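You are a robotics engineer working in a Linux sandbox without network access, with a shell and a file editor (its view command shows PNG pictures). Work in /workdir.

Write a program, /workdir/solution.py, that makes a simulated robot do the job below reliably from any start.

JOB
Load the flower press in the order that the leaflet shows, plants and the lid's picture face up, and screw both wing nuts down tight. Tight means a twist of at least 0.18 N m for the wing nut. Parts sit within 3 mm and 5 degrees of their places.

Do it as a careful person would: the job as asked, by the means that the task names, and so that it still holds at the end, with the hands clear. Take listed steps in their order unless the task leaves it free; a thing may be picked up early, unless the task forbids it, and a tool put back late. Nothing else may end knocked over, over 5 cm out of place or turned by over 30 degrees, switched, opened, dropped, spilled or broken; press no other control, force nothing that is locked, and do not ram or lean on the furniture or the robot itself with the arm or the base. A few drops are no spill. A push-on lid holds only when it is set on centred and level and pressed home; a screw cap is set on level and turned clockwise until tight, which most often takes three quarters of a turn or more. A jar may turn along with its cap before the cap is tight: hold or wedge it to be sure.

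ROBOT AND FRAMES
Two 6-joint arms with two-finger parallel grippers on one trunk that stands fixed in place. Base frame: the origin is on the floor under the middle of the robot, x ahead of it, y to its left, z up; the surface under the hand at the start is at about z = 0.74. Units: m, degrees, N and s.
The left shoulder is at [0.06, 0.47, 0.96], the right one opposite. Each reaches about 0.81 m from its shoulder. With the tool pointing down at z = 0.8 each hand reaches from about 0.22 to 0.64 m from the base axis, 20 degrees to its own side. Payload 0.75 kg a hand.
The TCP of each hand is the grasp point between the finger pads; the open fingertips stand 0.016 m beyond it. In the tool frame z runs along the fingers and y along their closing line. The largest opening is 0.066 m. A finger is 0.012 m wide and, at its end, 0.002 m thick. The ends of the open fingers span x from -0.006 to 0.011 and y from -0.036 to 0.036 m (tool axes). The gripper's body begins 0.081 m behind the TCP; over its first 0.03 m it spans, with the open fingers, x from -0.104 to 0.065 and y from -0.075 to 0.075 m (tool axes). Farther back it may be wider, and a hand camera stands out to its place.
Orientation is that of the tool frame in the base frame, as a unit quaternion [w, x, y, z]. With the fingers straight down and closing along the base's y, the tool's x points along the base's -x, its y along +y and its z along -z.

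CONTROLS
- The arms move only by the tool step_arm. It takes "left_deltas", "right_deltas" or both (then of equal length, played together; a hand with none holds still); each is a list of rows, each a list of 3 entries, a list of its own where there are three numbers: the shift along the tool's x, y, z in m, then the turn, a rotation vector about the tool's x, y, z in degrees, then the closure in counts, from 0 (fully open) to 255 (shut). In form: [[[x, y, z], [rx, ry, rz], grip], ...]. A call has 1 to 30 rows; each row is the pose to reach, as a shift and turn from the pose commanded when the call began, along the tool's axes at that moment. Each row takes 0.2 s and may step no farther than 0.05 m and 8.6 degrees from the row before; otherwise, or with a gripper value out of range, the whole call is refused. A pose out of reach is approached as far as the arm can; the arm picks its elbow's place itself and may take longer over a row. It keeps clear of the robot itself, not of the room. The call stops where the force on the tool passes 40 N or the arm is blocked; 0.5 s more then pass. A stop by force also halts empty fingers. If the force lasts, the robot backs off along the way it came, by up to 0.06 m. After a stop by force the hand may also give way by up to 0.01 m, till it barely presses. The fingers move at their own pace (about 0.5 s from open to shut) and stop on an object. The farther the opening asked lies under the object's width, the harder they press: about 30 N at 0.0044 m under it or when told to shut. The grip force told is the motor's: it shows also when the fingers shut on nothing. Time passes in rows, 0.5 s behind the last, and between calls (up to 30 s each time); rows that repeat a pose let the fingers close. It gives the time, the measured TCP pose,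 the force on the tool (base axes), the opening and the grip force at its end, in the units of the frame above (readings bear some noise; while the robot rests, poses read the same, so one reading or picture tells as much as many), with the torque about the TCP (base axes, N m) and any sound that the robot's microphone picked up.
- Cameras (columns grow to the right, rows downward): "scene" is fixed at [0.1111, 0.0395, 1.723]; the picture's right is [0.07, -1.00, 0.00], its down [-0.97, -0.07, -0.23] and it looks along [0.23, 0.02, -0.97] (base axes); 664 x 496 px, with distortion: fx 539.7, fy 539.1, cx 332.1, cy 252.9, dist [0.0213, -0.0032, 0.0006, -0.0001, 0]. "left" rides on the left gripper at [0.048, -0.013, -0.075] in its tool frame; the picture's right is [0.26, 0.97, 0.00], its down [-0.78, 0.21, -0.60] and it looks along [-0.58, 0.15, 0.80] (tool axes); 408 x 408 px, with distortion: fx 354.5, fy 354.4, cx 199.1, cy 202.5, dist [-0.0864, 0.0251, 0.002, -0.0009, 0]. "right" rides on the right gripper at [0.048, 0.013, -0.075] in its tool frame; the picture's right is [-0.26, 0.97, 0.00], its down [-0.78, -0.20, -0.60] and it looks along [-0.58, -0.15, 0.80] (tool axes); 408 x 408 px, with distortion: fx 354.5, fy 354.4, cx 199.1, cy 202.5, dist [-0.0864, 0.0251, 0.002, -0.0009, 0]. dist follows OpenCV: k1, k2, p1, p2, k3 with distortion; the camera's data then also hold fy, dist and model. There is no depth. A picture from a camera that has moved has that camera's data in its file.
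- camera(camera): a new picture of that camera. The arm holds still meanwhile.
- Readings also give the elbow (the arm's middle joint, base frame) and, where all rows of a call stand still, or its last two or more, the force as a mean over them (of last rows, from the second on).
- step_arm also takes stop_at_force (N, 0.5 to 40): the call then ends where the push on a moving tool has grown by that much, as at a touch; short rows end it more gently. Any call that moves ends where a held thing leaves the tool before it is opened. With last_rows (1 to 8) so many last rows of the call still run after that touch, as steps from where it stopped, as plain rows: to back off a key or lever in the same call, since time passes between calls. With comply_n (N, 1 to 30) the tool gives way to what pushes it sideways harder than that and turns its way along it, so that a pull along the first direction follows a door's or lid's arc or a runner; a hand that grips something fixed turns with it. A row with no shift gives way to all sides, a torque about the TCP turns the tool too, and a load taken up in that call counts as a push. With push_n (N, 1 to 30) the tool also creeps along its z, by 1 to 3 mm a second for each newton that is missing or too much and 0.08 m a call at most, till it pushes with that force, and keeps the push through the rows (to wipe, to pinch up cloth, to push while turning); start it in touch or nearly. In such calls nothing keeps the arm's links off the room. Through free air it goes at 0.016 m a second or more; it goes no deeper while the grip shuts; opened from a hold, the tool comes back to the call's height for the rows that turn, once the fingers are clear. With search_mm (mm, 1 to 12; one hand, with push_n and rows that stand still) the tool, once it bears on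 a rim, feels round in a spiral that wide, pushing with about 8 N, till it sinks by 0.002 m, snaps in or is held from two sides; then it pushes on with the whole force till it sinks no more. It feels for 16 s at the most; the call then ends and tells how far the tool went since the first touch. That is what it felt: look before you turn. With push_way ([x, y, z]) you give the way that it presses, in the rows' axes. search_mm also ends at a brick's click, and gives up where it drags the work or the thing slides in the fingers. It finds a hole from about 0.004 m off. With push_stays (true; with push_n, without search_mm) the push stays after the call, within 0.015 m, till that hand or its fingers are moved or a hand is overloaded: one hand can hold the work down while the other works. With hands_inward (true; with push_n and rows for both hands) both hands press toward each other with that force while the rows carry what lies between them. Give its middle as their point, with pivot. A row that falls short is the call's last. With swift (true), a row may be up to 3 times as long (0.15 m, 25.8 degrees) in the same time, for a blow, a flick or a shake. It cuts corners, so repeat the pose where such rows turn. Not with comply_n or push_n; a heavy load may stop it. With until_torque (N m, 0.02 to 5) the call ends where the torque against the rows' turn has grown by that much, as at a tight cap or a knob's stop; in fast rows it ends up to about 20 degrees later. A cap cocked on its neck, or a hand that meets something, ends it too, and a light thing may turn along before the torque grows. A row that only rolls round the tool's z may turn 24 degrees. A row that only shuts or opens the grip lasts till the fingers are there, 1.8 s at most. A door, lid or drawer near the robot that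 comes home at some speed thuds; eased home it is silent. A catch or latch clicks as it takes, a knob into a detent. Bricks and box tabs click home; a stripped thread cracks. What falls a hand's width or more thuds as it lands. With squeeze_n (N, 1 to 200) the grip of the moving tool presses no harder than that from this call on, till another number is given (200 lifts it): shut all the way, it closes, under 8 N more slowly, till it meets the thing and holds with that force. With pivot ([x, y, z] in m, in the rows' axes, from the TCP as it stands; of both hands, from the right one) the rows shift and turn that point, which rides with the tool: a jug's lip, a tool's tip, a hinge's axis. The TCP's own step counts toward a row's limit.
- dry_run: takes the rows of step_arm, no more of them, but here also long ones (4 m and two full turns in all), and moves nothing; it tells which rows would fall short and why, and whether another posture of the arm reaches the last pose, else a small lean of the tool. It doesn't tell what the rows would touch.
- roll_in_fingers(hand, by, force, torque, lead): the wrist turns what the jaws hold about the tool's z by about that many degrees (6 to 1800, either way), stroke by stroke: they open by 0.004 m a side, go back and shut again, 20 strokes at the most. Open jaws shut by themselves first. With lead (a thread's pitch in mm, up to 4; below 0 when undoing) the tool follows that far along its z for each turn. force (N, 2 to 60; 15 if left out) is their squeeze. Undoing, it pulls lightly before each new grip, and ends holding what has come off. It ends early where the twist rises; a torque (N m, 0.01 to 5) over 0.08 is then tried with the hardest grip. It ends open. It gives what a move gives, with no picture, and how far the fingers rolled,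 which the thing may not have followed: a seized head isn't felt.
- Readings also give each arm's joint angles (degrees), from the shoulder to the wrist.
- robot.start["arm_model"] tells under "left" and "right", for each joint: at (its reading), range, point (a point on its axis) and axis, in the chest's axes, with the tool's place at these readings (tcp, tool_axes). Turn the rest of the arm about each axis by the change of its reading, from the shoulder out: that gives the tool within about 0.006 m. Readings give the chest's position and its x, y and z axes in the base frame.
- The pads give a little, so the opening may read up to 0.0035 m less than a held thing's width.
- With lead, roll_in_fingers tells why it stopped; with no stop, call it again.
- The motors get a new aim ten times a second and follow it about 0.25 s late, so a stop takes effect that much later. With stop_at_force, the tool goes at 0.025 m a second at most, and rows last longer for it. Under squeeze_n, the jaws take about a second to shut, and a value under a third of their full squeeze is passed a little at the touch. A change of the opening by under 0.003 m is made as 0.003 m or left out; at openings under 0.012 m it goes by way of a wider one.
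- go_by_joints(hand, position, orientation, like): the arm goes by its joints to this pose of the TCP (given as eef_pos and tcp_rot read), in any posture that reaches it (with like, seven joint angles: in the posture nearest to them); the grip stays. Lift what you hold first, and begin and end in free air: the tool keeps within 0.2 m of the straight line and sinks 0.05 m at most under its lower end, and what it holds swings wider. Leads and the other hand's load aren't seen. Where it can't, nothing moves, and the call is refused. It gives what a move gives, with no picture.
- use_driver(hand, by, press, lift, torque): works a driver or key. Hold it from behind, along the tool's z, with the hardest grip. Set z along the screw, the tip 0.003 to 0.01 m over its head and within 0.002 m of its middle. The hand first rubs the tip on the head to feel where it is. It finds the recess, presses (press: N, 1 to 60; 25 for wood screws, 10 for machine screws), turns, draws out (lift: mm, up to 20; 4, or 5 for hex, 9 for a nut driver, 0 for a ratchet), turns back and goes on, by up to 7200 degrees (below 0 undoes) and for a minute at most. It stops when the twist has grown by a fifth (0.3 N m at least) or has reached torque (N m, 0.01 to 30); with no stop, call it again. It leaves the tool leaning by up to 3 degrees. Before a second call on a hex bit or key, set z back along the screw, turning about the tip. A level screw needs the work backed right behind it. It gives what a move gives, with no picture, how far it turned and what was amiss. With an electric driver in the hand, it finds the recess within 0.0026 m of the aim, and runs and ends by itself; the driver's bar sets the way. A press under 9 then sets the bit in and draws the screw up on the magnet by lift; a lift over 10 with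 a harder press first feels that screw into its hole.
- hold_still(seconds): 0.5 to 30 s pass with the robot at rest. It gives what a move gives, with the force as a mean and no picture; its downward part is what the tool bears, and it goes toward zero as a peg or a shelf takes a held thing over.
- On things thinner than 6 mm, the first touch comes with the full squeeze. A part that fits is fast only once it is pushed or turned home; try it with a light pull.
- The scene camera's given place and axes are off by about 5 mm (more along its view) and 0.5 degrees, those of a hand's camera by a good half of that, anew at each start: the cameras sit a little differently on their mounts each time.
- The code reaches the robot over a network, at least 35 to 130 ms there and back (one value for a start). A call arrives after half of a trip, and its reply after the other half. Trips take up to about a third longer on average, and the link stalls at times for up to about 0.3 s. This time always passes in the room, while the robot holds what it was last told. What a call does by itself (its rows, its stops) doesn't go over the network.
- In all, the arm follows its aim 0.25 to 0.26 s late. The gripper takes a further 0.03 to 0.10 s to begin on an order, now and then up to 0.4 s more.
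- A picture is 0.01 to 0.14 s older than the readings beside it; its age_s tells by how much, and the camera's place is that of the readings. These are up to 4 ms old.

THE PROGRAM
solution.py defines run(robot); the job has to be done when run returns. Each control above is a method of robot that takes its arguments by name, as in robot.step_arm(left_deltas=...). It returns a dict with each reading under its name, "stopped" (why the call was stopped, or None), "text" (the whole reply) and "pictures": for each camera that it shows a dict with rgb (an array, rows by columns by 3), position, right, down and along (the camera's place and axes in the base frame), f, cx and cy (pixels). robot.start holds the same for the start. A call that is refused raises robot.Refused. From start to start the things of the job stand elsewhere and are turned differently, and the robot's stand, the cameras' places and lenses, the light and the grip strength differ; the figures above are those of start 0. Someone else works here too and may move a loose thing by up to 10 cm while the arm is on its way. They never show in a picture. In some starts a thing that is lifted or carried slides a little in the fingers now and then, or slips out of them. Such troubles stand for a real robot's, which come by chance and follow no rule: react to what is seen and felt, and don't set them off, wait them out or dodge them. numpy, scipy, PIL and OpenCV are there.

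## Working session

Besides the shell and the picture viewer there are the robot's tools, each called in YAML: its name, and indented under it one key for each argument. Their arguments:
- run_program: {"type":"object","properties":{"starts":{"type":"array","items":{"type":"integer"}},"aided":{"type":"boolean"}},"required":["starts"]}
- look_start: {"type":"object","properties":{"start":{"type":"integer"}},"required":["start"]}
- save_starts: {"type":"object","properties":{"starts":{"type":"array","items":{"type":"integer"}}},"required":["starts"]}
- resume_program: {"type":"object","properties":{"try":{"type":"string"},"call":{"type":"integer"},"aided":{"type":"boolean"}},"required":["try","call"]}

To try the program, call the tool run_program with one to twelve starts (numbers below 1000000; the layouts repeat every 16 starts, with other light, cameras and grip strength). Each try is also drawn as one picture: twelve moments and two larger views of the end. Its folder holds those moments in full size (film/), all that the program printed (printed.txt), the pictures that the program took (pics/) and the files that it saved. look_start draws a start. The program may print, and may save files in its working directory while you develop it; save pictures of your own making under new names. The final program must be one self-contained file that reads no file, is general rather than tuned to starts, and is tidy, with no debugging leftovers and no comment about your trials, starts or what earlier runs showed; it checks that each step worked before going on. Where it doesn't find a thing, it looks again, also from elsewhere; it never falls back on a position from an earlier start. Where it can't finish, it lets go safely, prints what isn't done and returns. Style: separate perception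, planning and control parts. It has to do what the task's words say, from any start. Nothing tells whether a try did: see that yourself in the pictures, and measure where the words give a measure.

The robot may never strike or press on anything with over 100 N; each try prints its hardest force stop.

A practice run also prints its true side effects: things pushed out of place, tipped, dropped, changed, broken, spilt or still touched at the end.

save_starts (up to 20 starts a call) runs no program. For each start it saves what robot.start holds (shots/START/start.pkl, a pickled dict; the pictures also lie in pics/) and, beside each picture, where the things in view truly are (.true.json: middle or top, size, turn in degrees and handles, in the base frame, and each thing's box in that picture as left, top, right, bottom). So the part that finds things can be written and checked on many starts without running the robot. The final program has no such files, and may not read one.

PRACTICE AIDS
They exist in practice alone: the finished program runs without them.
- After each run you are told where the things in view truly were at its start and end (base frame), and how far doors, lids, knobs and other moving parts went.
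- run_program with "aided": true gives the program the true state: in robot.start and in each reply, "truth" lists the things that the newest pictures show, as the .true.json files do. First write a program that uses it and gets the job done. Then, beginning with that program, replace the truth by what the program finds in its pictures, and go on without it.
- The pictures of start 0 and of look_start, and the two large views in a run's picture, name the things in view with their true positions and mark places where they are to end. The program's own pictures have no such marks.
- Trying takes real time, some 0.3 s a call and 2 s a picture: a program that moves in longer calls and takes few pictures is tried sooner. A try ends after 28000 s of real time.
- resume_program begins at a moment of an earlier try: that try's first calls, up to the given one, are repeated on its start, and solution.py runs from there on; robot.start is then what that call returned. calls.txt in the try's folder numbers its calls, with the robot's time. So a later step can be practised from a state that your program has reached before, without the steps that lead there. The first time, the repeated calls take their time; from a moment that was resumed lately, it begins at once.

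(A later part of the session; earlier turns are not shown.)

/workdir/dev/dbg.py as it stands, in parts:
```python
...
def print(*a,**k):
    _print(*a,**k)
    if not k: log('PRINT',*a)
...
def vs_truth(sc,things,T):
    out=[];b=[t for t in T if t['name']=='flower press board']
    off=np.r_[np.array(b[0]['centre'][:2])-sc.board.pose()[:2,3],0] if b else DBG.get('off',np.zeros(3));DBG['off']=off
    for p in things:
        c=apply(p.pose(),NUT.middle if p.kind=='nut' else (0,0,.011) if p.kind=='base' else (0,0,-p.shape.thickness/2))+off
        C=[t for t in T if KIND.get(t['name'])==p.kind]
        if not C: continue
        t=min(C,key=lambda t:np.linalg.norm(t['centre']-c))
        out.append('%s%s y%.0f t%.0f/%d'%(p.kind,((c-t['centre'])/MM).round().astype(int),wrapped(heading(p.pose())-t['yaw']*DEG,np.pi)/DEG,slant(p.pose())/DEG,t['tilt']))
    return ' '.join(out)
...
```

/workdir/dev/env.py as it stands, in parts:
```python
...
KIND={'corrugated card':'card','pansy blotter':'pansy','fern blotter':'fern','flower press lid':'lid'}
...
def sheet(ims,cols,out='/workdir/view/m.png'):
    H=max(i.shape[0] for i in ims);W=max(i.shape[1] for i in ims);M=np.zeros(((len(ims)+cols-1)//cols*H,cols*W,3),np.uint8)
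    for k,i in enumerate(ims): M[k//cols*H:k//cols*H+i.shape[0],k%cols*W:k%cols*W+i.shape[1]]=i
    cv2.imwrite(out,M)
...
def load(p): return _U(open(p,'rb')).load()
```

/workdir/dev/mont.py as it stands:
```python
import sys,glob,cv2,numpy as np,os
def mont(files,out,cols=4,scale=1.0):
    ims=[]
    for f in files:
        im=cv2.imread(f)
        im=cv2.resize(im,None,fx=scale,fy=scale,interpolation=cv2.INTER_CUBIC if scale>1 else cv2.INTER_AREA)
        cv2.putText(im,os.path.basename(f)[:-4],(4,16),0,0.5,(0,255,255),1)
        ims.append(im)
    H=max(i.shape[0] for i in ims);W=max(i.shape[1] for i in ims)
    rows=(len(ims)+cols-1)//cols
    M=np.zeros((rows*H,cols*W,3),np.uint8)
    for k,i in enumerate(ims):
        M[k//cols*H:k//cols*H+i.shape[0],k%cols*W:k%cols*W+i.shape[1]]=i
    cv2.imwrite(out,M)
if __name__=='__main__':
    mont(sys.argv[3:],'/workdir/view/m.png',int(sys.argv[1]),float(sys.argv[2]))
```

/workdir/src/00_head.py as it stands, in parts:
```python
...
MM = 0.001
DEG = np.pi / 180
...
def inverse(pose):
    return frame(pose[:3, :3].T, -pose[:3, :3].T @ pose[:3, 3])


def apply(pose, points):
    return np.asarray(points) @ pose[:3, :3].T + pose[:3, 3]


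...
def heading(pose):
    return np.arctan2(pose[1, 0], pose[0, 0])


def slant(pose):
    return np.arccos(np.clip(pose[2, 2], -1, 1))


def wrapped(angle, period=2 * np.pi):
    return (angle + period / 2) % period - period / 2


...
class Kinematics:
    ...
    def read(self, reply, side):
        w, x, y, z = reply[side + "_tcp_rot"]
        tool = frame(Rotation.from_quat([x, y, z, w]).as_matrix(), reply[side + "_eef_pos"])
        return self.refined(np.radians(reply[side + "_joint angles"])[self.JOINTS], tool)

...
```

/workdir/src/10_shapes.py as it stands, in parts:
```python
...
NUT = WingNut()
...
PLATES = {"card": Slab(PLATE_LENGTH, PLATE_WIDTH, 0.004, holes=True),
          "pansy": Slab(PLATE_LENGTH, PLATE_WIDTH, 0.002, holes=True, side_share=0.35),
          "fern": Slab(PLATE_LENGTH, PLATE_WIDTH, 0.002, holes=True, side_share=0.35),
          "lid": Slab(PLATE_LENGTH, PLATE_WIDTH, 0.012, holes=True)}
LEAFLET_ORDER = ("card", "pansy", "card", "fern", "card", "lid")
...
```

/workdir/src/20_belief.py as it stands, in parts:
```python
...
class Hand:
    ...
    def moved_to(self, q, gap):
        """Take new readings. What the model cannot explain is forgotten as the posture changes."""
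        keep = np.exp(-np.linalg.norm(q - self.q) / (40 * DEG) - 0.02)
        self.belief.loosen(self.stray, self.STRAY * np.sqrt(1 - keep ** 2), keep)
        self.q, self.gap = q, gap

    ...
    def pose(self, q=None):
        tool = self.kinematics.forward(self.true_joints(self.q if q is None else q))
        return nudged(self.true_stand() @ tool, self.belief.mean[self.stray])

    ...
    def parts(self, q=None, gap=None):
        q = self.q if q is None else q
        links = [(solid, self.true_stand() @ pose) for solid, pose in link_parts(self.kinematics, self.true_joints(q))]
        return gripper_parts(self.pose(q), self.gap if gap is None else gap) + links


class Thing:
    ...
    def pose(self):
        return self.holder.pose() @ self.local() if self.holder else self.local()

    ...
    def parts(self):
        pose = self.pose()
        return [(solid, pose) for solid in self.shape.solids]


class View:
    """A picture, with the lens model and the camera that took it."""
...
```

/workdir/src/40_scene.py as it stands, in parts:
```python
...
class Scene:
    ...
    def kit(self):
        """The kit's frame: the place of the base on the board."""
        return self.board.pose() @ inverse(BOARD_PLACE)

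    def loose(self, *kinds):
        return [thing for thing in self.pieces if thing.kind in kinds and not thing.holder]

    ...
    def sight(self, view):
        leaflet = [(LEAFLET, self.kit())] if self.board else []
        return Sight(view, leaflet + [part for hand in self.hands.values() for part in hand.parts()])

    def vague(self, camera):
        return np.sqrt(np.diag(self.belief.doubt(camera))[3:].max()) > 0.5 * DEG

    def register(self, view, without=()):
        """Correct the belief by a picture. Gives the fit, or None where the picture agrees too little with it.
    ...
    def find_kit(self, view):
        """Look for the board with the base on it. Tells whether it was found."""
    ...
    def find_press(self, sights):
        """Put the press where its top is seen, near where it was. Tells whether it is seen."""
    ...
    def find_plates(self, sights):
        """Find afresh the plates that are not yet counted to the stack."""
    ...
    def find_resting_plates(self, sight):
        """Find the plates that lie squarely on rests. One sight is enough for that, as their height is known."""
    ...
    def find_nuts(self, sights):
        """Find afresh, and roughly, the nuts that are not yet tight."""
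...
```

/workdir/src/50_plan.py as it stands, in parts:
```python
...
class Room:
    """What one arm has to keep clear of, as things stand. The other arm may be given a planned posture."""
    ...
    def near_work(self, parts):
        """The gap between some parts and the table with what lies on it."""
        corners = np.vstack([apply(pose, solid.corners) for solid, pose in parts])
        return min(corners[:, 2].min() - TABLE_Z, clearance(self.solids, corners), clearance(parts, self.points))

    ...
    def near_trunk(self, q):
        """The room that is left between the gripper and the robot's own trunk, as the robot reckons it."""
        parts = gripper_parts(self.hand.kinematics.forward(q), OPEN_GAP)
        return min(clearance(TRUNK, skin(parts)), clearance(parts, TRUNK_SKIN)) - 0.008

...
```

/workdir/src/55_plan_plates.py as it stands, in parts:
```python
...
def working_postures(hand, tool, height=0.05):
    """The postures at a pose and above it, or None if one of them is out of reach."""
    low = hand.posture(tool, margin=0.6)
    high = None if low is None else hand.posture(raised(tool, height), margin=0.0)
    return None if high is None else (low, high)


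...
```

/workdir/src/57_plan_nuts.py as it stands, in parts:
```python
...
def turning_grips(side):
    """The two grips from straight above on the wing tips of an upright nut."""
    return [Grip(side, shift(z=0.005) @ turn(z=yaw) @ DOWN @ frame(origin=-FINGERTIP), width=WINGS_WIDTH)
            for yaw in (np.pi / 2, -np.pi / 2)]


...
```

```bash
cd /workdir; grep -v " pic \| vs \| twist \|STROKE\|-> False" runs/033_start6/log.txt | cut -c1-170 | sed -n '52,140p'; echo; grep -v " pic " runs/033_start2/log.txt | cut -c1-170 | awk '$1>=270 && $1<=345'
```

```text
 268  499    miss [0.5 0.1 3.3 0.5 0.3 3.9]
 271  501    miss [ 0.2 -0.1 -3.1  0.2  0.1 -3.5]
 276  507    SEAT lid@[505 204 786] t0
 276  507    -> True
 276  507  EXAMINE nut@[521 331 758] t116
 283  527  => nut@[521 331 759] t116
 283  527  EXAMINE nut@[436 -46 748] t99
 291  551  => nut@[436 -46 750] t95
 291  551  MOVE_NUT nut@[521 331 759] t116 left
 291  551    TAKE nut@[521 331 759] t116 grip(left w40 lean80 x0 c8.0)->[418 408 749] t21 lean59
 307  583    SET_DOWN nut@[521 333 807] t119 grip(left w40 lean81 x-1 c7.8)->[369 203 750] t28 lean53
 315  604  EXAMINE nut@[369 203 750] t28
 323  633  => nut@[365 203 746] t0
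 323  633  MOVE_NUT nut@[436 -46 749] t96 left
 323  633    TAKE nut@[436 -46 749] t96 grip(right w40 lean96 x-0 c1.4)->[334  -4 754] t90 lean6
 342  678    SET_DOWN nut@[437 -49 788] t94 grip(right w40 lean95 x0 c0.0)->[334  -4 754] t90 lean5
 349  692  EXAMINE nut@[334  -4 754] t90
 358  715  => nut@[332  -5 756] t100
 358  715  MOVE_NUT nut@[332  -5 756] t100 left
 358  715    TAKE nut@[332  -5 756] t100 grip(right w40 lean94 x1 c3.2)->[294  14 754] t90 lean11
 375  765    SET_DOWN nut@[333  -5 799] t95 grip(right w40 lean91 x2 c0.1)->[294  14 754] t90 lean12
 387  791  EXAMINE nut@[294  14 754] t90
 395  814  => nut@[298  14 755] t99
 395  814  MOVE_NUT nut@[298  14 755] t99 left
 395  814    TAKE nut@[298  14 755] t99 grip(right w40 lean57 x0 c5.4)->[295  63 747] t7 lean50
 411  845    SET_DOWN nut@[298  14 801] t96 grip(right w40 lean55 x1 c2.3)->[295  63 747] t7 lean48
 420  865  EXAMINE nut@[295  63 747] t7
 429  890  => nut@[294  68 746] t0
 429  890  MOVE_NUT nut@[294  68 746] t0 left
 429  890    TAKE nut@[294  68 746] t0 grip(left w40 lean0 x0 c0.5)->[294 119 746] t0 lean0
 444  913    SET_DOWN nut@[293  69 787] t4 grip(left w40 lean3 x-0 c0.0)->[294 119 746] t0 lean3
 451  925  EXAMINE nut@[294 119 746] t0
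 457  937  => nut@[296 121 749] t2
 457  937  MOVE_NUT nut@[296 121 749] t2 left
 457  937    TAKE nut@[296 121 749] t2 grip(left w40 lean2 x0 c0.5)->[294 119 746] t0 lean2
 471  960    SET_DOWN nut@[294 119 791] t1 grip(left w40 lean0 x-1 c0.0)->[294 119 746] t0 lean0
 478  970  EXAMINE nut@[294 119 746] t0
 484  983  => nut@[295 120 749] t3
 484  983  MOVE_NUT nut@[295 120 749] t3 left
 484  983    TAKE nut@[295 120 749] t3 grip(left w40 lean3 x0 c0.5)->[294 119 746] t0 lean3
 499 1008    SET_DOWN nut@[293 118 792] t1 grip(left w40 lean1 x-1 c0.0)->[294 119 746] t0 lean1
 506 1018  EXAMINE nut@[294 119 746] t0
 512 1030  => nut@[295 121 746] t0
 512 1030  MOVE_NUT nut@[295 121 746] t0 left
 512 1030    TAKE nut@[295 121 746] t0 grip(left w40 lean0 x0 c0.5)->[294 119 746] t0 lean0
 529 1056    SET_DOWN nut@[293 123 788] t1 grip(left w40 lean1 x-1 c0.0)->[294 119 746] t0 lean1
 536 1067  EXAMINE nut@[294 119 746] t0
 543 1081  => nut@[295 121 746] t0
 543 1081  MOVE_NUT nut@[295 121 746] t0 left
 543 1081    TAKE nut@[295 121 746] t0 grip(left w40 lean0 x0 c0.5)->[294 119 746] t0 lean0
 560 1108    SET_DOWN nut@[296 120 789] t1 grip(left w40 lean1 x-1 c0.0)->[294 119 746] t0 lean1
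 567 1118  EXAMINE nut@[294 119 746] t0
 574 1133  => nut@[294 119 746] t0
 574 1133  MOVE_NUT nut@[294 119 746] t0 left
 574 1133    TAKE nut@[294 119 746] t0 grip(left w40 lean0 x-0 c0.5)->[294 119 746] t0 lean0
 591 1159    SET_DOWN nut@[298 115 786] t2 grip(left w40 lean1 x-0 c0.0)->[294 119 746] t0 lean1
 599 1177  EXAMINE nut@[294 119 746] t0
 607 1197  => nut@[294 116 746] t0
 607 1197  MOVE_NUT nut@[294 116 746] t0 left
 607 1197    TAKE nut@[294 116 746] t0 grip(left w40 lean0 x-0 c0.5)->[294 119 746] t0 lean0
 624 1224    SET_DOWN nut@[294 116 788] t2 grip(left w40 lean2 x1 c0.0)->[294 119 746] t0 lean2
 632 1241  EXAMINE nut@[294 119 746] t0
 638 1258  => nut@[294 117 746] t0
 638 1258  MOVE_NUT nut@[294 117 746] t0 left
 638 1258    TAKE nut@[294 117 746] t0 grip(left w40 lean0 x0 c0.5)->[294 119 746] t0 lean0
 655 1285    SET_DOWN nut@[295 115 789] t3 grip(left w40 lean3 x-1 c0.0)->[294 119 746] t0 lean3
 662 1296  EXAMINE nut@[294 119 746] t0
 668 1308  => nut@[293 121 746] t0
 668 1308  MOVE_NUT nut@[293 121 746] t0 left
 668 1308    TAKE nut@[293 121 746] t0 grip(left w40 lean0 x0 c0.5)->[294 119 746] t0 lean0
 685 1334    SET_DOWN nut@[293 121 792] t0 grip(left w40 lean0 x-1 c0.0)->[294 119 746] t0 lean0
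 692 1345  EXAMINE nut@[294 119 746] t0
 699 1359  => nut@[294 121 746] t0
 699 1359  MOVE_NUT nut@[294 121 746] t0 left
 699 1359    TAKE nut@[294 121 746] t0 grip(left w40 lean0 x0 c0.5)->[294 119 746] t0 lean0
 716 1385      _SEARCH nut@[296 118 788] t5 [294.5 118.3 787.6] 
 716 1385      -> True
 716 1385    SET_DOWN nut@[300 119 789] t11 grip(left w40 lean11 x-2 c0.1)->[294 119 746] t0 lean11
 723 1398  EXAMINE nut@[294 119 746] t0
 729 1410  => nut@[292 121 746] t0
 729 1410  START_NUT nut@[365 203 746] t0 0 left
 729 1410    TAKE nut@[365 203 746] t0 grip(left w40 lean0 x0 c0.0)
 742 1427    HOLD_OVER_BOLTS nut@[362 205 793] t2 grip(left w40 lean0 x0 c0.0) [-76.   0.  34.] 
 754 1454      miss [0.3 0.1 3.7]
 754 1454    miss [0.3 0.1 3.7]
 757 1456    miss [ 0.1 -0.1 -0.8]
 763 1482  SCREW_DOWN 0 left
 846 1710      TEXT stopped in row 9 (left hand): the torque grew by the amount asked; the commanded pose is now the measured one
 846 1710    -> True

 271  514      vs card[0 1 0] y0 t0/0 base[0 0 0] y0 t0/0
 271  514    miss [ 0.5 -0.7 -2.6  0.5 -0.4 -2.5]
 276  520      vs card[0 1 0] y0 t0/0 base[0 0 0] y0 t0/0
 276  520    SEAT card@[508  55 774] t0
 276  520    -> True
 276  520  LOAD grip(right w56 lean40 x30 c5.2)->[508  56 786] t0 lean40 lid@[599 -63 767] t0
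 276  520    TAKE lid@[599 -63 767] t0 grip(right w56 lean40 x30 c5.2)->[508  56 786] t0 lean40
 283  542        vs lid[1 1 0] y0 t0/0
 285  544        vs lid[1 1 0] y0 t0/0
 292  551        vs lid[2 1 0] y1 t1/0
 292  551    HOLD_OVER_BOLTS lid@[599 -63 808] t1 grip(right w56 lean40 x30 c5.2)->[508  56 786] t0 lean40 [-0.  0. 46.] 
 296  562        vs base[0 1 0] y-0 t0/0 lid[1 1 0] y0 t1/1
 302  570        vs lid[0 1 0] y0 t0/0
 302  570      miss [ 0.2 -0.5  5.1  0.2  0.   4.2]
 316  601        vs lid[ 1  1 -1] y-0 t1/0
 316  601      miss [0.1 0.4 4.6 0.1 0.1 3.1]
 316  601    miss [0.1 0.4 4.6 0.1 0.1 3.1]
 319  603    _SEARCH lid@[510  56 806] t5 [509.4  56.4 803.8] 
 319  603    -> False
 319  603      vs lid[2 1 2] y1 t5/1 base[0 1 0] y-0 t0/0
 319  603    !! the lid is not where it was
 319  603  PRINT Trying again, as the lid is not where it was
 319  603  RECOVER
 328  621  SURVEY
```

```bash
cd /workdir; ls runs/033_start2/ | grep -E "v0(29|30|31|32)"; grep " pic " runs/033_start2/log.txt | awk '$1>=280 && $1<=325' | cut -c1-200
```

```text
v0290_right.jpg
v0292_right.jpg
v0295_left.jpg
v0296_right.jpg
v0301_left.jpg
v0302_right.jpg
v0315_left.jpg
v0316_right.jpg
v0318_left.jpg
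v0319_right.jpg
 283  542      pic right 0.93 241 | base 50/50 lid 82/83
 283  542      pic scene 0.93 786 | base 71/71 lid 138/142 nut 87/101 nut 69/94
 285  544      pic right 0.90 216 | base 39/39 lid 85/103
 288  548      pic right 0.81 192 | base 31/31 lid 82/123
 290  549      pic right 0.80 163 | lid 75/110
 292  551      pic right 0.70 100 | base 27/27 lid 70/112
 296  562      pic left 0.95 443 | base 72/72 lid 86/99 nut 15/24
 296  562      pic right 0.61 99 | lid 48/112 nut 16/16
 302  570      pic left 0.92 438 | base 72/72 lid 79/99 nut 18/29
 302  570      pic right 0.68 112 | lid 64/111 nut 17/22
 316  601      pic left 0.89 424 | base 72/72 lid 71/100 nut 16/25
 316  601      pic right 0.75 125 | lid 68/110 nut 22/22
 319  603    pic left 0.90 410 | base 72/72 lid 63/98 nut 16/24
 319  603    pic right 0.90 35 | nut 18/20
```

```bash
cd /workdir; python3 dev/mont.py 3 1 runs/033_start2/v0295_left.jpg runs/033_start2/v0315_left.jpg runs/033_start2/v0318_left.jpg runs/033_start2/v0296_right.jpg runs/033_start2/v0316_right.jpg runs/033_start2/v0319_right.jpg
```

```text
(no output)
```

View /workdir/view/m.png

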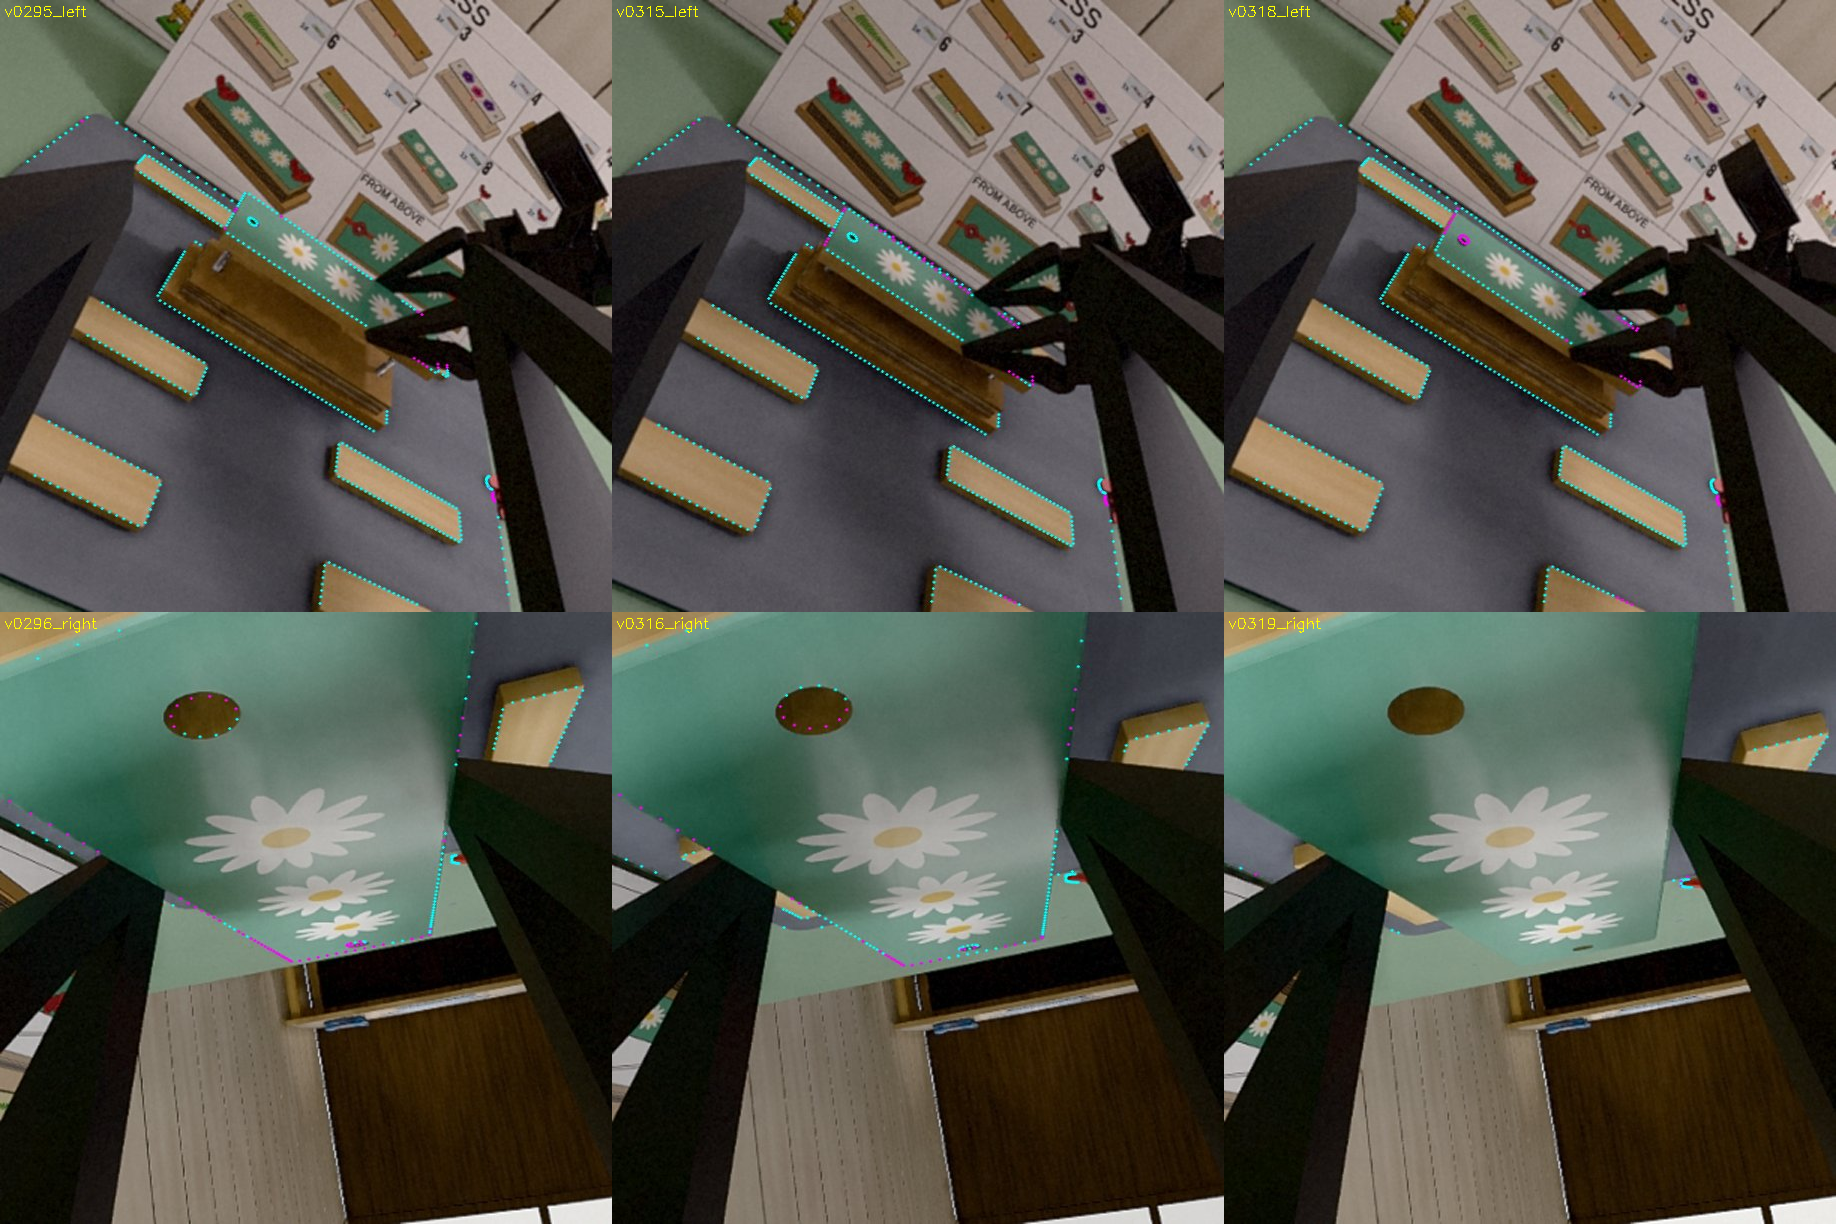

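```bash
cd /workdir; ls -t dev | head -30; grep -l "_views" dev/*.py; ls runs/03[0-3]*/survey*_views.pkl | wc -l; ls runs/033*/survey*_views.pkl; cat dev/n1.py | head -40; cat dev/p3.py
```

```text
p3.py
x1.py
p2.py
p1.py
a3.py
a1.py
a2.py
r.py
dbg.py
q5.py
q3.py
b2.py
b1.py
y2.py
q4.py
y1.py
n1.py
q2.py
q1.py
x7.py
x6.py
x4.py
x5.py
x3.py
nutposes.pkl
p7.py
x2.py
env.py
build.sh
p6.py
dev/dbg.py
62
runs/033_start1/survey0000_views.pkl
runs/033_start1/survey0260_views.pkl
runs/033_start1/survey0290_views.pkl
runs/033_start1/survey0317_views.pkl
runs/033_start1/survey0344_views.pkl
runs/033_start1/survey0371_views.pkl
runs/033_start1/survey0398_views.pkl
runs/033_start1/survey0425_views.pkl
runs/033_start1/survey0452_views.pkl
runs/033_start1/survey0479_views.pkl
runs/033_start1/survey0506_views.pkl
runs/033_start1/survey0534_views.pkl
runs/033_start2/survey0000_views.pkl
runs/033_start2/survey0328_views.pkl
runs/033_start2/survey0413_views.pkl
runs/033_start2/survey0443_views.pkl
runs/033_start2/survey0470_views.pkl
runs/033_start2/survey0497_views.pkl
runs/033_start2/survey0526_views.pkl
runs/033_start2/survey0554_views.pkl
runs/033_start2/survey0583_views.pkl
runs/033_start2/survey0611_views.pkl
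runs/033_start2/survey0639_views.pkl
runs/033_start2/survey0666_views.pkl
runs/033_start4/survey0000_views.pkl
runs/033_start4/survey0171_views.pkl
runs/033_start4/survey0242_views.pkl
runs/033_start4/survey0422_views.pkl
runs/033_start4/survey0575_views.pkl
runs/033_start4/survey0743_views.pkl
runs/033_start4/survey0831_views.pkl
runs/033_start4/survey0861_views.pkl
runs/033_start4/survey0888_views.pkl
runs/033_start4/survey0915_views.pkl
runs/033_start4/survey0942_views.pkl
runs/033_start4/survey0969_views.pkl
runs/033_start5/survey0000_views.pkl
runs/033_start5/survey0211_views.pkl
runs/033_start6/survey0000_views.pkl
runs/033_start8/survey0000_views.pkl
runs/033_start8/survey0087_views.pkl
runs/033_start8/survey0118_views.pkl
runs/033_start8/survey0145_views.pkl
runs/033_start8/survey0173_views.pkl
runs/033_start8/survey0201_views.pkl
runs/033_start8/survey0231_views.pkl
runs/033_start8/survey0258_views.pkl
runs/033_start8/survey0285_views.pkl
runs/033_start8/survey0312_views.pkl
runs/033_start8/survey0340_views.pkl
runs/033_start8/survey0367_views.pkl
exec(open('/workdir/dev/env.py').read())
import json
def layout(s):
    st=pickle.load(open(f'/workdir/shots/{s}/start.pkl','rb'));T=json.load(open(f'/workdir/shots/{s}/pics/000_scene.true.json'))['things']
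    sc=Scene(st);b=[t for t in T if t['name']=='flower press base'][0];pose=shift(*b['centre'][:2],BASE_Z)@turn(z=-np.pi/2)
    sc.board=Thing(sc.belief,pose@BOARD_PLACE,spread(1,1),shape=BOARD,kind='board');ob=inverse(BOARD_PLACE)
    sc.base=Thing(sc.belief,ob,spread(1,1),sc.board,BASE,'base');sc.fixtures=[sc.board,sc.base]+[Thing(sc.belief,ob@p,None,sc.board,REST,'rest') for p in REST_PLACES]
    return sc,T
def stacked(s):
    sc,T=layout(s)
    for k in LEAFLET_ORDER: assert sc.seat(sc._add(k,sc.kit()@shift(z=sc.stack_height()+PLATES[k].thickness),spread(1,1)))
    return sc,[t for t in T if t['name']=='wing nut']
if __name__=='__main__':
 if sys.argv[1]=='turn':
  for s in range(16):
    sc,_=stacked(s);P=plan_turning(sc);out=str(s)
    for b,(side,pl) in enumerate(P):
        out+=' | %s %s r%.3f'%(side[0],pl[:2,3],bolt_reach(sc,b,side,sc.kit()@pl))
        if pl[:2,3].any():
            g=plan_slide(sc,sc.kit()@pl);out+=' NONE' if g is None else ' (%s lean%.0f x%.0f %s)'%(g.side[0],slant(g.tool@DOWN)/DEG,apply(g.tool,FINGERTIP)[0]/MM,(inverse(sc.kit())@g.goal)[:2,3])
    print(out)
 else:
  for s,N in pickle.load(open('/workdir/dev/nutposes.pkl','rb'))[:-2]:
    sc,_=stacked(s);c=apply(N,NUT.corners);d=(floor(sc.slabs(),c)-c[:,2]).max();N=raised(N,d if abs(d)<.002 else 0)
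    P=plan_turning(sc);turner=P[int(N[1,3]<sc.kit()[1,3])][0]
    n=sc._add('nut',N,spread(1,1));out='%d tilt %d %s:'%(s,slant(N)/DEG,turner[0]);t0=time.time()
    for k in range(4):
        if plan_nut_pick(sc,n,turner): out+=' OK';break
        g=plan_nut_move(sc,n,turner)
        if g is None: out+=' NONE';break
        out+=' | %s w%d m%.1f pick %d place %d rest %d %s'%(g.side[0],g.width*1000,pad_margin(apply(inverse(g.tool),NUT.TIPS)).min()*1000,slant(n.pose()@g.tool@DOWN)/DEG,slant(g.goal@g.tool@DOWN)/DEG,slant(g.goal)/DEG,((inverse(sc.kit())@g.goal)[:3,3]*1000).round())
        spot=np.r_[apply(g.goal,NUT.middle)[:2],apply(g.goal,NUT.corners)[:,2].min()]
        n.put(resting_on(spot,turn(z=heading(g.goal)) if slant(g.goal)<.6 else frame(g.goal[:3,:3])@turn(x=np.sign(g.goal[2,1])*6*DEG)@turn(z=11*DEG)),spread(1,1))
    print(out,'%.1fs'%(time.time()-t0))
exec(open('/workdir/dev/env.py').read())
sc,*_=load('/workdir/runs/033_start8/s0081.pkl')
for p in sc.pieces: print(p.kind,p.pose()[:3,3]*1000,round(heading(p.pose())/DEG),round(slant(p.pose())/DEG),p.pose()[:3,2],[t.kind for t in intruders(sc,p.shape,p.pose())] if p.kind!='nut' else '')
lid=sc.loose('lid')[0]
for side,hand in sc.hands.items():
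    room=Room(sc,side,ignore=[lid],other_arm=False);n=0;ok=0
    for c,t in plate_grips(lid.shape):
        w=working_postures(hand,lid.pose()@t)
        if w:
            n+=1
            if room.fits(w[0],OPEN_GAP) and room.fits(w[1],OPEN_GAP): ok+=1
    print(side,n,ok)
```

```bash
cd /workdir; cat > dev/sv.py <<'EOF'
exec(open('/workdir/dev/env.py').read())
KIND.update({'wing nut':'nut','flower press base':'base'})
def replay(path):
    sc,*_=load(path);V=pickle.load(open(path.replace('.pkl','_views.pkl'),'rb'));sights=[];T={}
    for v in V:
        for s,h in sc.hands.items(): h.moved_to(v['q'][s],v['gap'][s])
        view=View(v['pic'],sc.cameras[v['cam']])
        for t in v['truth'] or []: T[(t['name'],tuple(np.round(t['centre'],2)))]=t
        if not sc.board:
            if sc.find_kit(view): sc.find_resting_plates(sc.sight(view))
            continue
        if sc.register(view) or not sc.vague(view.camera): sights.append(sc.sight(view))
    return sc,sights,list(T.values())
def report(sc,T):
    b=[t for t in T if t['name']=='flower press board'];off=np.r_[np.array(b[0]['centre'][:2])-sc.board.pose()[:2,3],0] if b else 0;out=[];used=[]
    for p in [sc.base]+[p for p in sc.pieces if p not in sc.stack]:
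        c=apply(p.pose(),NUT.middle if p.kind=='nut' else (0,0,.011) if p.kind=='base' else (0,0,-p.shape.thickness/2))+off
        C=[t for t in T if KIND.get(t['name'])==p.kind]
        if not C: out.append(p.kind+'?');continue
        t=min(C,key=lambda t:np.linalg.norm(t['centre']-c));e=(c-t['centre'])/MM;y=wrapped(heading(p.pose())-t['yaw']*DEG,np.pi)/DEG
        bad=np.abs(e).max()>(5 if p.kind=='nut' else 2.6) or (p.kind!='nut' and (abs(y)>2 or abs(slant(p.pose())/DEG-t['tilt'])>2.5))
        out.append(('**%s%s y%.0f t%.0f/%d**'%(p.kind,e.round().astype(int),y,slant(p.pose())/DEG,t['tilt'])) if bad else p.kind)
    want=list(LEAFLET_ORDER[len(sc.stack):])
    for p in sc.loose(*PLATES): want.remove(p.kind)
    return 'stack %d '%len(sc.stack)+' '.join(out)+(' MISSING %s'%want if want else '')
if __name__=='__main__':
    for path in sys.argv[1:]:
        t0=time.time();sc,sights,T=replay(path);t1=time.time()
        r=sc.find_press(sights)
        if len(sc.stack)<6: sc.find_plates(sights)
        t2=time.time();sc.find_nuts(sights)
        print(path[-28:-4],r,report(sc,T),'%.0f+%.0f+%.0fs'%(t1-t0,t2-t1,time.time()-t2),flush=True)
EOF
export OMP_NUM_THREADS=1 OPENBLAS_NUM_THREADS=1
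(python3 dev/sv.py $(ls runs/033_start*/survey0000.pkl) runs/033_start8/survey0{087,118,145}.pkl runs/033_start5/survey0211.pkl > /tmp/a.txt 2>&1 &
python3 dev/sv.py runs/033_start4/survey0{171,242,422,575,743,831}.pkl runs/033_start2/survey0{328,413,443}.pkl runs/033_start1/survey0260.pkl > /tmp/b.txt 2>&1; wait); cat /tmp/a.txt /tmp/b.txt
```

```text
ns/033_start1/survey0000 True stack 0 base card card card pansy fern lid nut nut 6+5+13s
ns/033_start2/survey0000 True stack 0 base card card card pansy fern lid nut nut 8+6+12s
ns/033_start4/survey0000 True stack 0 base card card card pansy fern lid nut nut 5+4+13s
ns/033_start5/survey0000 True stack 0 base card card card pansy lid nut nut MISSING ['fern'] 5+4+13s
ns/033_start6/survey0000 True stack 0 base card card card pansy fern lid nut nut 6+5+15s
ns/033_start8/survey0000 True stack 0 base card card card pansy **fern[-1 31  4] y0 t9/9** lid nut nut 5+5+14s
ns/033_start8/survey0087 True stack 1 base pansy card card **fern[ 0 32  5] y0 t9/9** lid nut nut 4+5+16s
ns/033_start8/survey0118 True stack 1 base pansy card card **fern[ 0 28  4] y0 t9/9** lid nut nut 4+5+15s
ns/033_start8/survey0145 True stack 1 base pansy card card **fern[ 0 27  3] y0 t9/9** lid nut nut 3+5+15s
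ns/033_start5/survey0211 True stack 3 base fern card lid nut nut 3+4+15s
ns/033_start4/survey0171 True stack 0 base card card card pansy fern lid nut nut 3+5+13s
ns/033_start4/survey0242 True stack 0 base card card card pansy fern lid nut nut 5+6+14s
ns/033_start4/survey0422 True stack 0 base card card card pansy fern lid nut nut 3+5+13s
ns/033_start4/survey0575 True stack 0 base card card card pansy fern lid nut nut 4+5+13s
ns/033_start4/survey0743 True stack 0 base card card card pansy fern lid nut nut 3+5+12s
ns/033_start4/survey0831 True stack 1 base pansy card card lid nut nut MISSING ['fern'] 3+5+13s
ns/033_start2/survey0328 True stack 5 base lid nut nut 2+2+14s
ns/033_start2/survey0413 False stack 5 **base[-60 105  -7] y30 t0/6** nut nut MISSING ['lid'] 4+1+15s
ns/033_start2/survey0443 False stack 5 **base[-60 105  -7] y30 t0/6** nut nut MISSING ['lid'] 4+1+18s
ns/033_start1/survey0260 True stack 5 base lid nut nut 3+1+8s
```

```bash
cd /workdir; cat > dev/t1.py <<'EOF'
exec(open('/workdir/dev/env.py').read())
ims=[]
for p in ['033_start5/survey0000','033_start8/survey0000','033_start4/survey0831']:
    V=pickle.load(open('/workdir/runs/%s_views.pkl'%p,'rb'))
    print([v['cam'] for v in V])
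    for i in (1,5,7) if len(V)>7 else (0,4,6):
        im=np.asarray(V[i]['pic']['rgb'])
        if V[i]['cam']=='scene': im=cv2.resize(im[60:330,150:500],None,fx=1.5,fy=1.5)
        ims.append((255*(im[:,:,::-1]/255)**.75).astype(np.uint8))
sheet(ims,3)
EOF
python3 dev/t1.py
```

```text
['scene', 'scene', 'left', 'left', 'left', 'right', 'right', 'right']
['scene', 'scene', 'left', 'left', 'left', 'right', 'right', 'right']
['scene', 'left', 'left', 'left', 'right', 'right', 'right']
```

View /workdir/view/m.png

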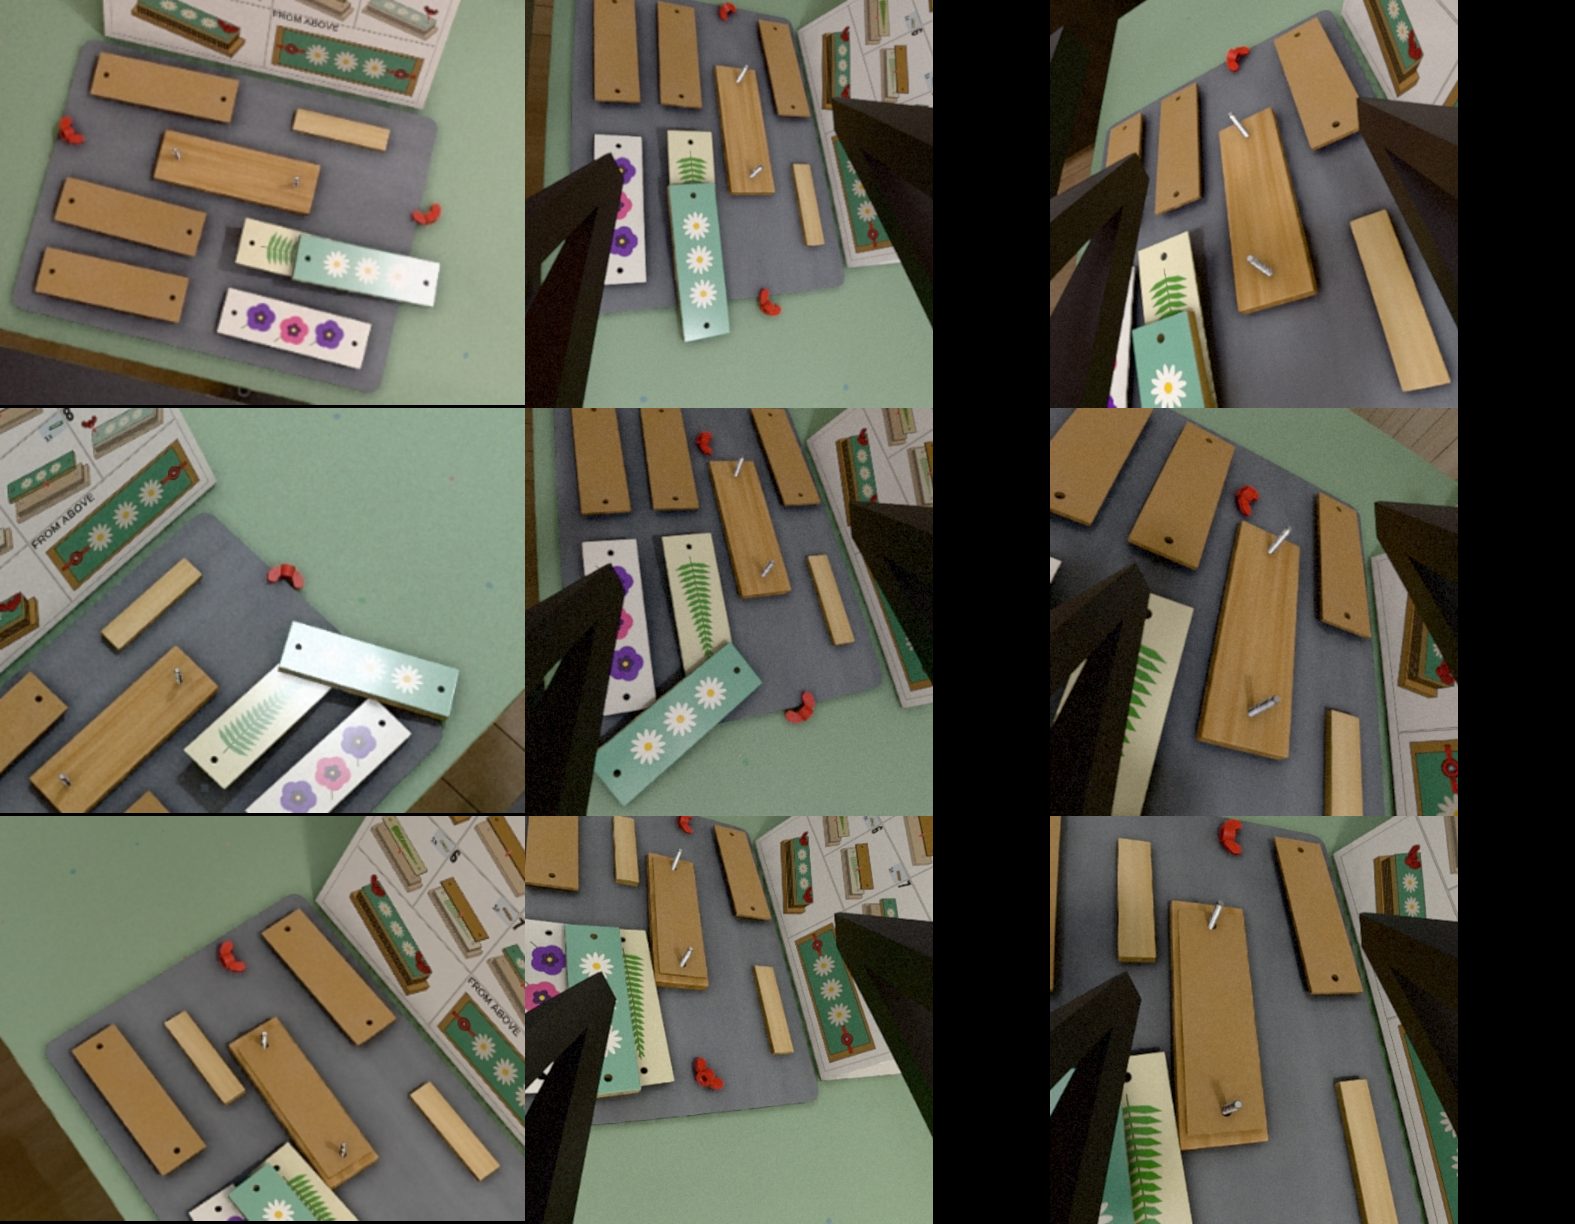

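```bash
cd /workdir; grep "LOAD" runs/033_start4/log.txt runs/033_start2/log.txt runs/033_start1/log.txt | cut -c1-140; cat > dev/t1.py <<'EOF'
exec(open('/workdir/dev/env.py').read())
for f in ['s0484','s0512','s0543','s0574']:
    sc,*_=load('/workdir/runs/033_start6/%s.pkl'%f)
    nut=min(sc.loose('nut'),key=lambda n:n.pose()[0,3]);room=Room(sc,'left',ignore=[nut],other_arm=False)
    print(f,(inverse(sc.kit())@nut.pose())[:3,3]*1000,heading(inverse(sc.kit())@nut.pose())/DEG)
    for g in turning_grips('left'):
        w=working_postures(room.hand,nut.pose()@g.tool,.04)
        if w:
            P=room.hand.parts(w[0],.05);print('  trunk %.1f fingers %.1f palm %.1f'%(room.near_trunk(w[0])*1000,room.near_work(P[:2])*1000,room.near_work(P[2:])*1000),w[0]/DEG)
        else: print('  no posture')
EOF
python3 dev/t1.py; ls runs/033_start4/ | grep -E "v00[2-7]" | tr '\n' ' '
```

```text
runs/033_start4/log.txt:  23   62  LOAD grip(left w56 lean32 x-15 c3.5)->[551  51 762] t0 lean32 card@[463 165 759] t0
runs/033_start4/log.txt: 194  394  LOAD grip(left w56 lean32 x-15 c3.4)->[545  52 762] t0 lean32 card@[464 164 759] t0
runs/033_start4/log.txt: 266  574  LOAD grip(left w56 lean24 x-30 c3.1)->[541  54 762] t0 lean24 card@[464 162 759] t0
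runs/033_start4/log.txt: 446  942  LOAD grip(left w56 lean24 x-30 c2.9)->[536  56 762] t0 lean24 card@[464 161 759] t0
runs/033_start4/log.txt: 599 1235  LOAD grip(left w56 lean24 x-15 c2.6)->[528  58 762] t0 lean24 card@[463 161 759] t0
runs/033_start4/log.txt: 767 1576  LOAD grip(left w56 lean24 x-15 c2.5)->[523  60 762] t0 lean24 card@[466 160 760] t4
runs/033_start2/log.txt:  24   74  LOAD grip(left w56 lean16 x-15 c1.8)->[514  52 762] t0 lean16 card@[426 166 759] t0
runs/033_start2/log.txt:  62  160  LOAD grip(left w56 lean16 x-15 c1.9)->[513  52 764] t0 lean16 pansy@[339 -64 757] t0
runs/033_start2/log.txt: 102  228  LOAD grip(left w56 lean16 x-15 c2.0)->[513  52 768] t0 lean16 card@[338 166 759] t0
runs/033_start2/log.txt: 202  389  LOAD grip(left w56 lean24 x-15 c2.2)->[508  56 770] t0 lean24 fern@[427 -64 757] t0
runs/033_start2/log.txt: 242  462  LOAD grip(left w56 lean16 x-15 c2.0)->[508  56 774] t0 lean16 card@[597 167 759] t0
runs/033_start2/log.txt: 276  520  LOAD grip(right w56 lean40 x30 c5.2)->[508  56 786] t0 lean40 lid@[599 -63 767] t0
runs/033_start2/log.txt: 350  686  LOAD grip(right w56 lean40 x45 c6.2)->[508  56 786] t0 lean40 lid@[600 -63 767] t0
runs/033_start1/log.txt:  23   69  LOAD grip(left w56 lean8 x0 c1.1)->[498 149 762] t0 lean8 card@[411 264 759] t0
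runs/033_start1/log.txt:  69  175  LOAD grip(left w56 lean8 x0 c1.1)->[498 149 764] t0 lean8 pansy@[323  34 757] t0
runs/033_start1/log.txt: 138  293  LOAD grip(left w56 lean0 x0 c1.1)->[497 149 768] t0 lean0 card@[323 264 759] t0
runs/033_start1/log.txt: 176  368  LOAD grip(left w56 lean8 x0 c1.1)->[497 149 770] t0 lean8 fern@[411  34 758] t0
runs/033_start1/log.txt: 214  435  LOAD grip(left w56 lean8 x0 c1.2)->[497 149 774] t0 lean8 card@[583 264 759] t0
s0484 [  84.63 -209.25   -8.74] 90.62042377769562
  trunk 43.6 fingers -2.3 palm 77.0 [ 52.92  32.76 102.45   4.13  47.01 142.44]
  trunk 43.9 fingers -2.3 palm 64.6 [ 53.5   33.57 100.78   3.99  47.91 -36.84]
s0512 [  83.   -209.19  -11.99] 90.01443792341925
  trunk 39.6 fingers -4.0 palm 79.8 [ 54.34  32.76 103.19  -0.72  46.17 146.75]
  trunk 39.8 fingers -4.0 palm 67.6 [ 54.92  33.6  101.51  -0.8   47.1  -32.63]
s0543 [  83.84 -209.01  -11.98] 89.69881509444451
  trunk 39.7 fingers -4.0 palm 79.9 [ 54.43  32.86 102.99  -0.82  46.36 146.6 ]
  trunk 39.8 fingers -4.0 palm 67.7 [ 55.01  33.7  101.32  -0.89  47.28 -32.78]
s0574 [  85.29 -209.92  -12.01] -91.19593343955295
  trunk 39.2 fingers -4.0 palm 67.5 [ 55.23  33.74 101.26  -0.92  47.22 -33.45]
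  trunk 39.2 fingers -4.0 palm 79.2 [ 54.64  32.91 102.92  -0.84  46.3  145.92]
v0021_right.jpg v0027_left.jpg v0028_scene.jpg v0030_left.jpg v0034_left.jpg v0036_left.jpg v0038_left.jpg v0042_right.jpg v0043_left.jpg v0052_right.jpg v0053_left.jpg v0057_right.jpg v0058_left.jpg v0060_right.jpg v0061_left.jpg v0063_right.jpg v0064_left.jpg v0068_right.jpg v0069_left.jpg v0071_right.jpg v0072_left.jpg v0074_right.jpg v0075_left.jpg 
```

```bash
cd /workdir; python3 dev/mont.py 3 1 runs/033_start4/v0043_left.jpg runs/033_start4/v0053_left.jpg runs/033_start4/v0061_left.jpg runs/033_start4/v0042_right.jpg runs/033_start4/v0052_right.jpg runs/033_start4/v0060_right.jpg
```

```text
(no output)
```

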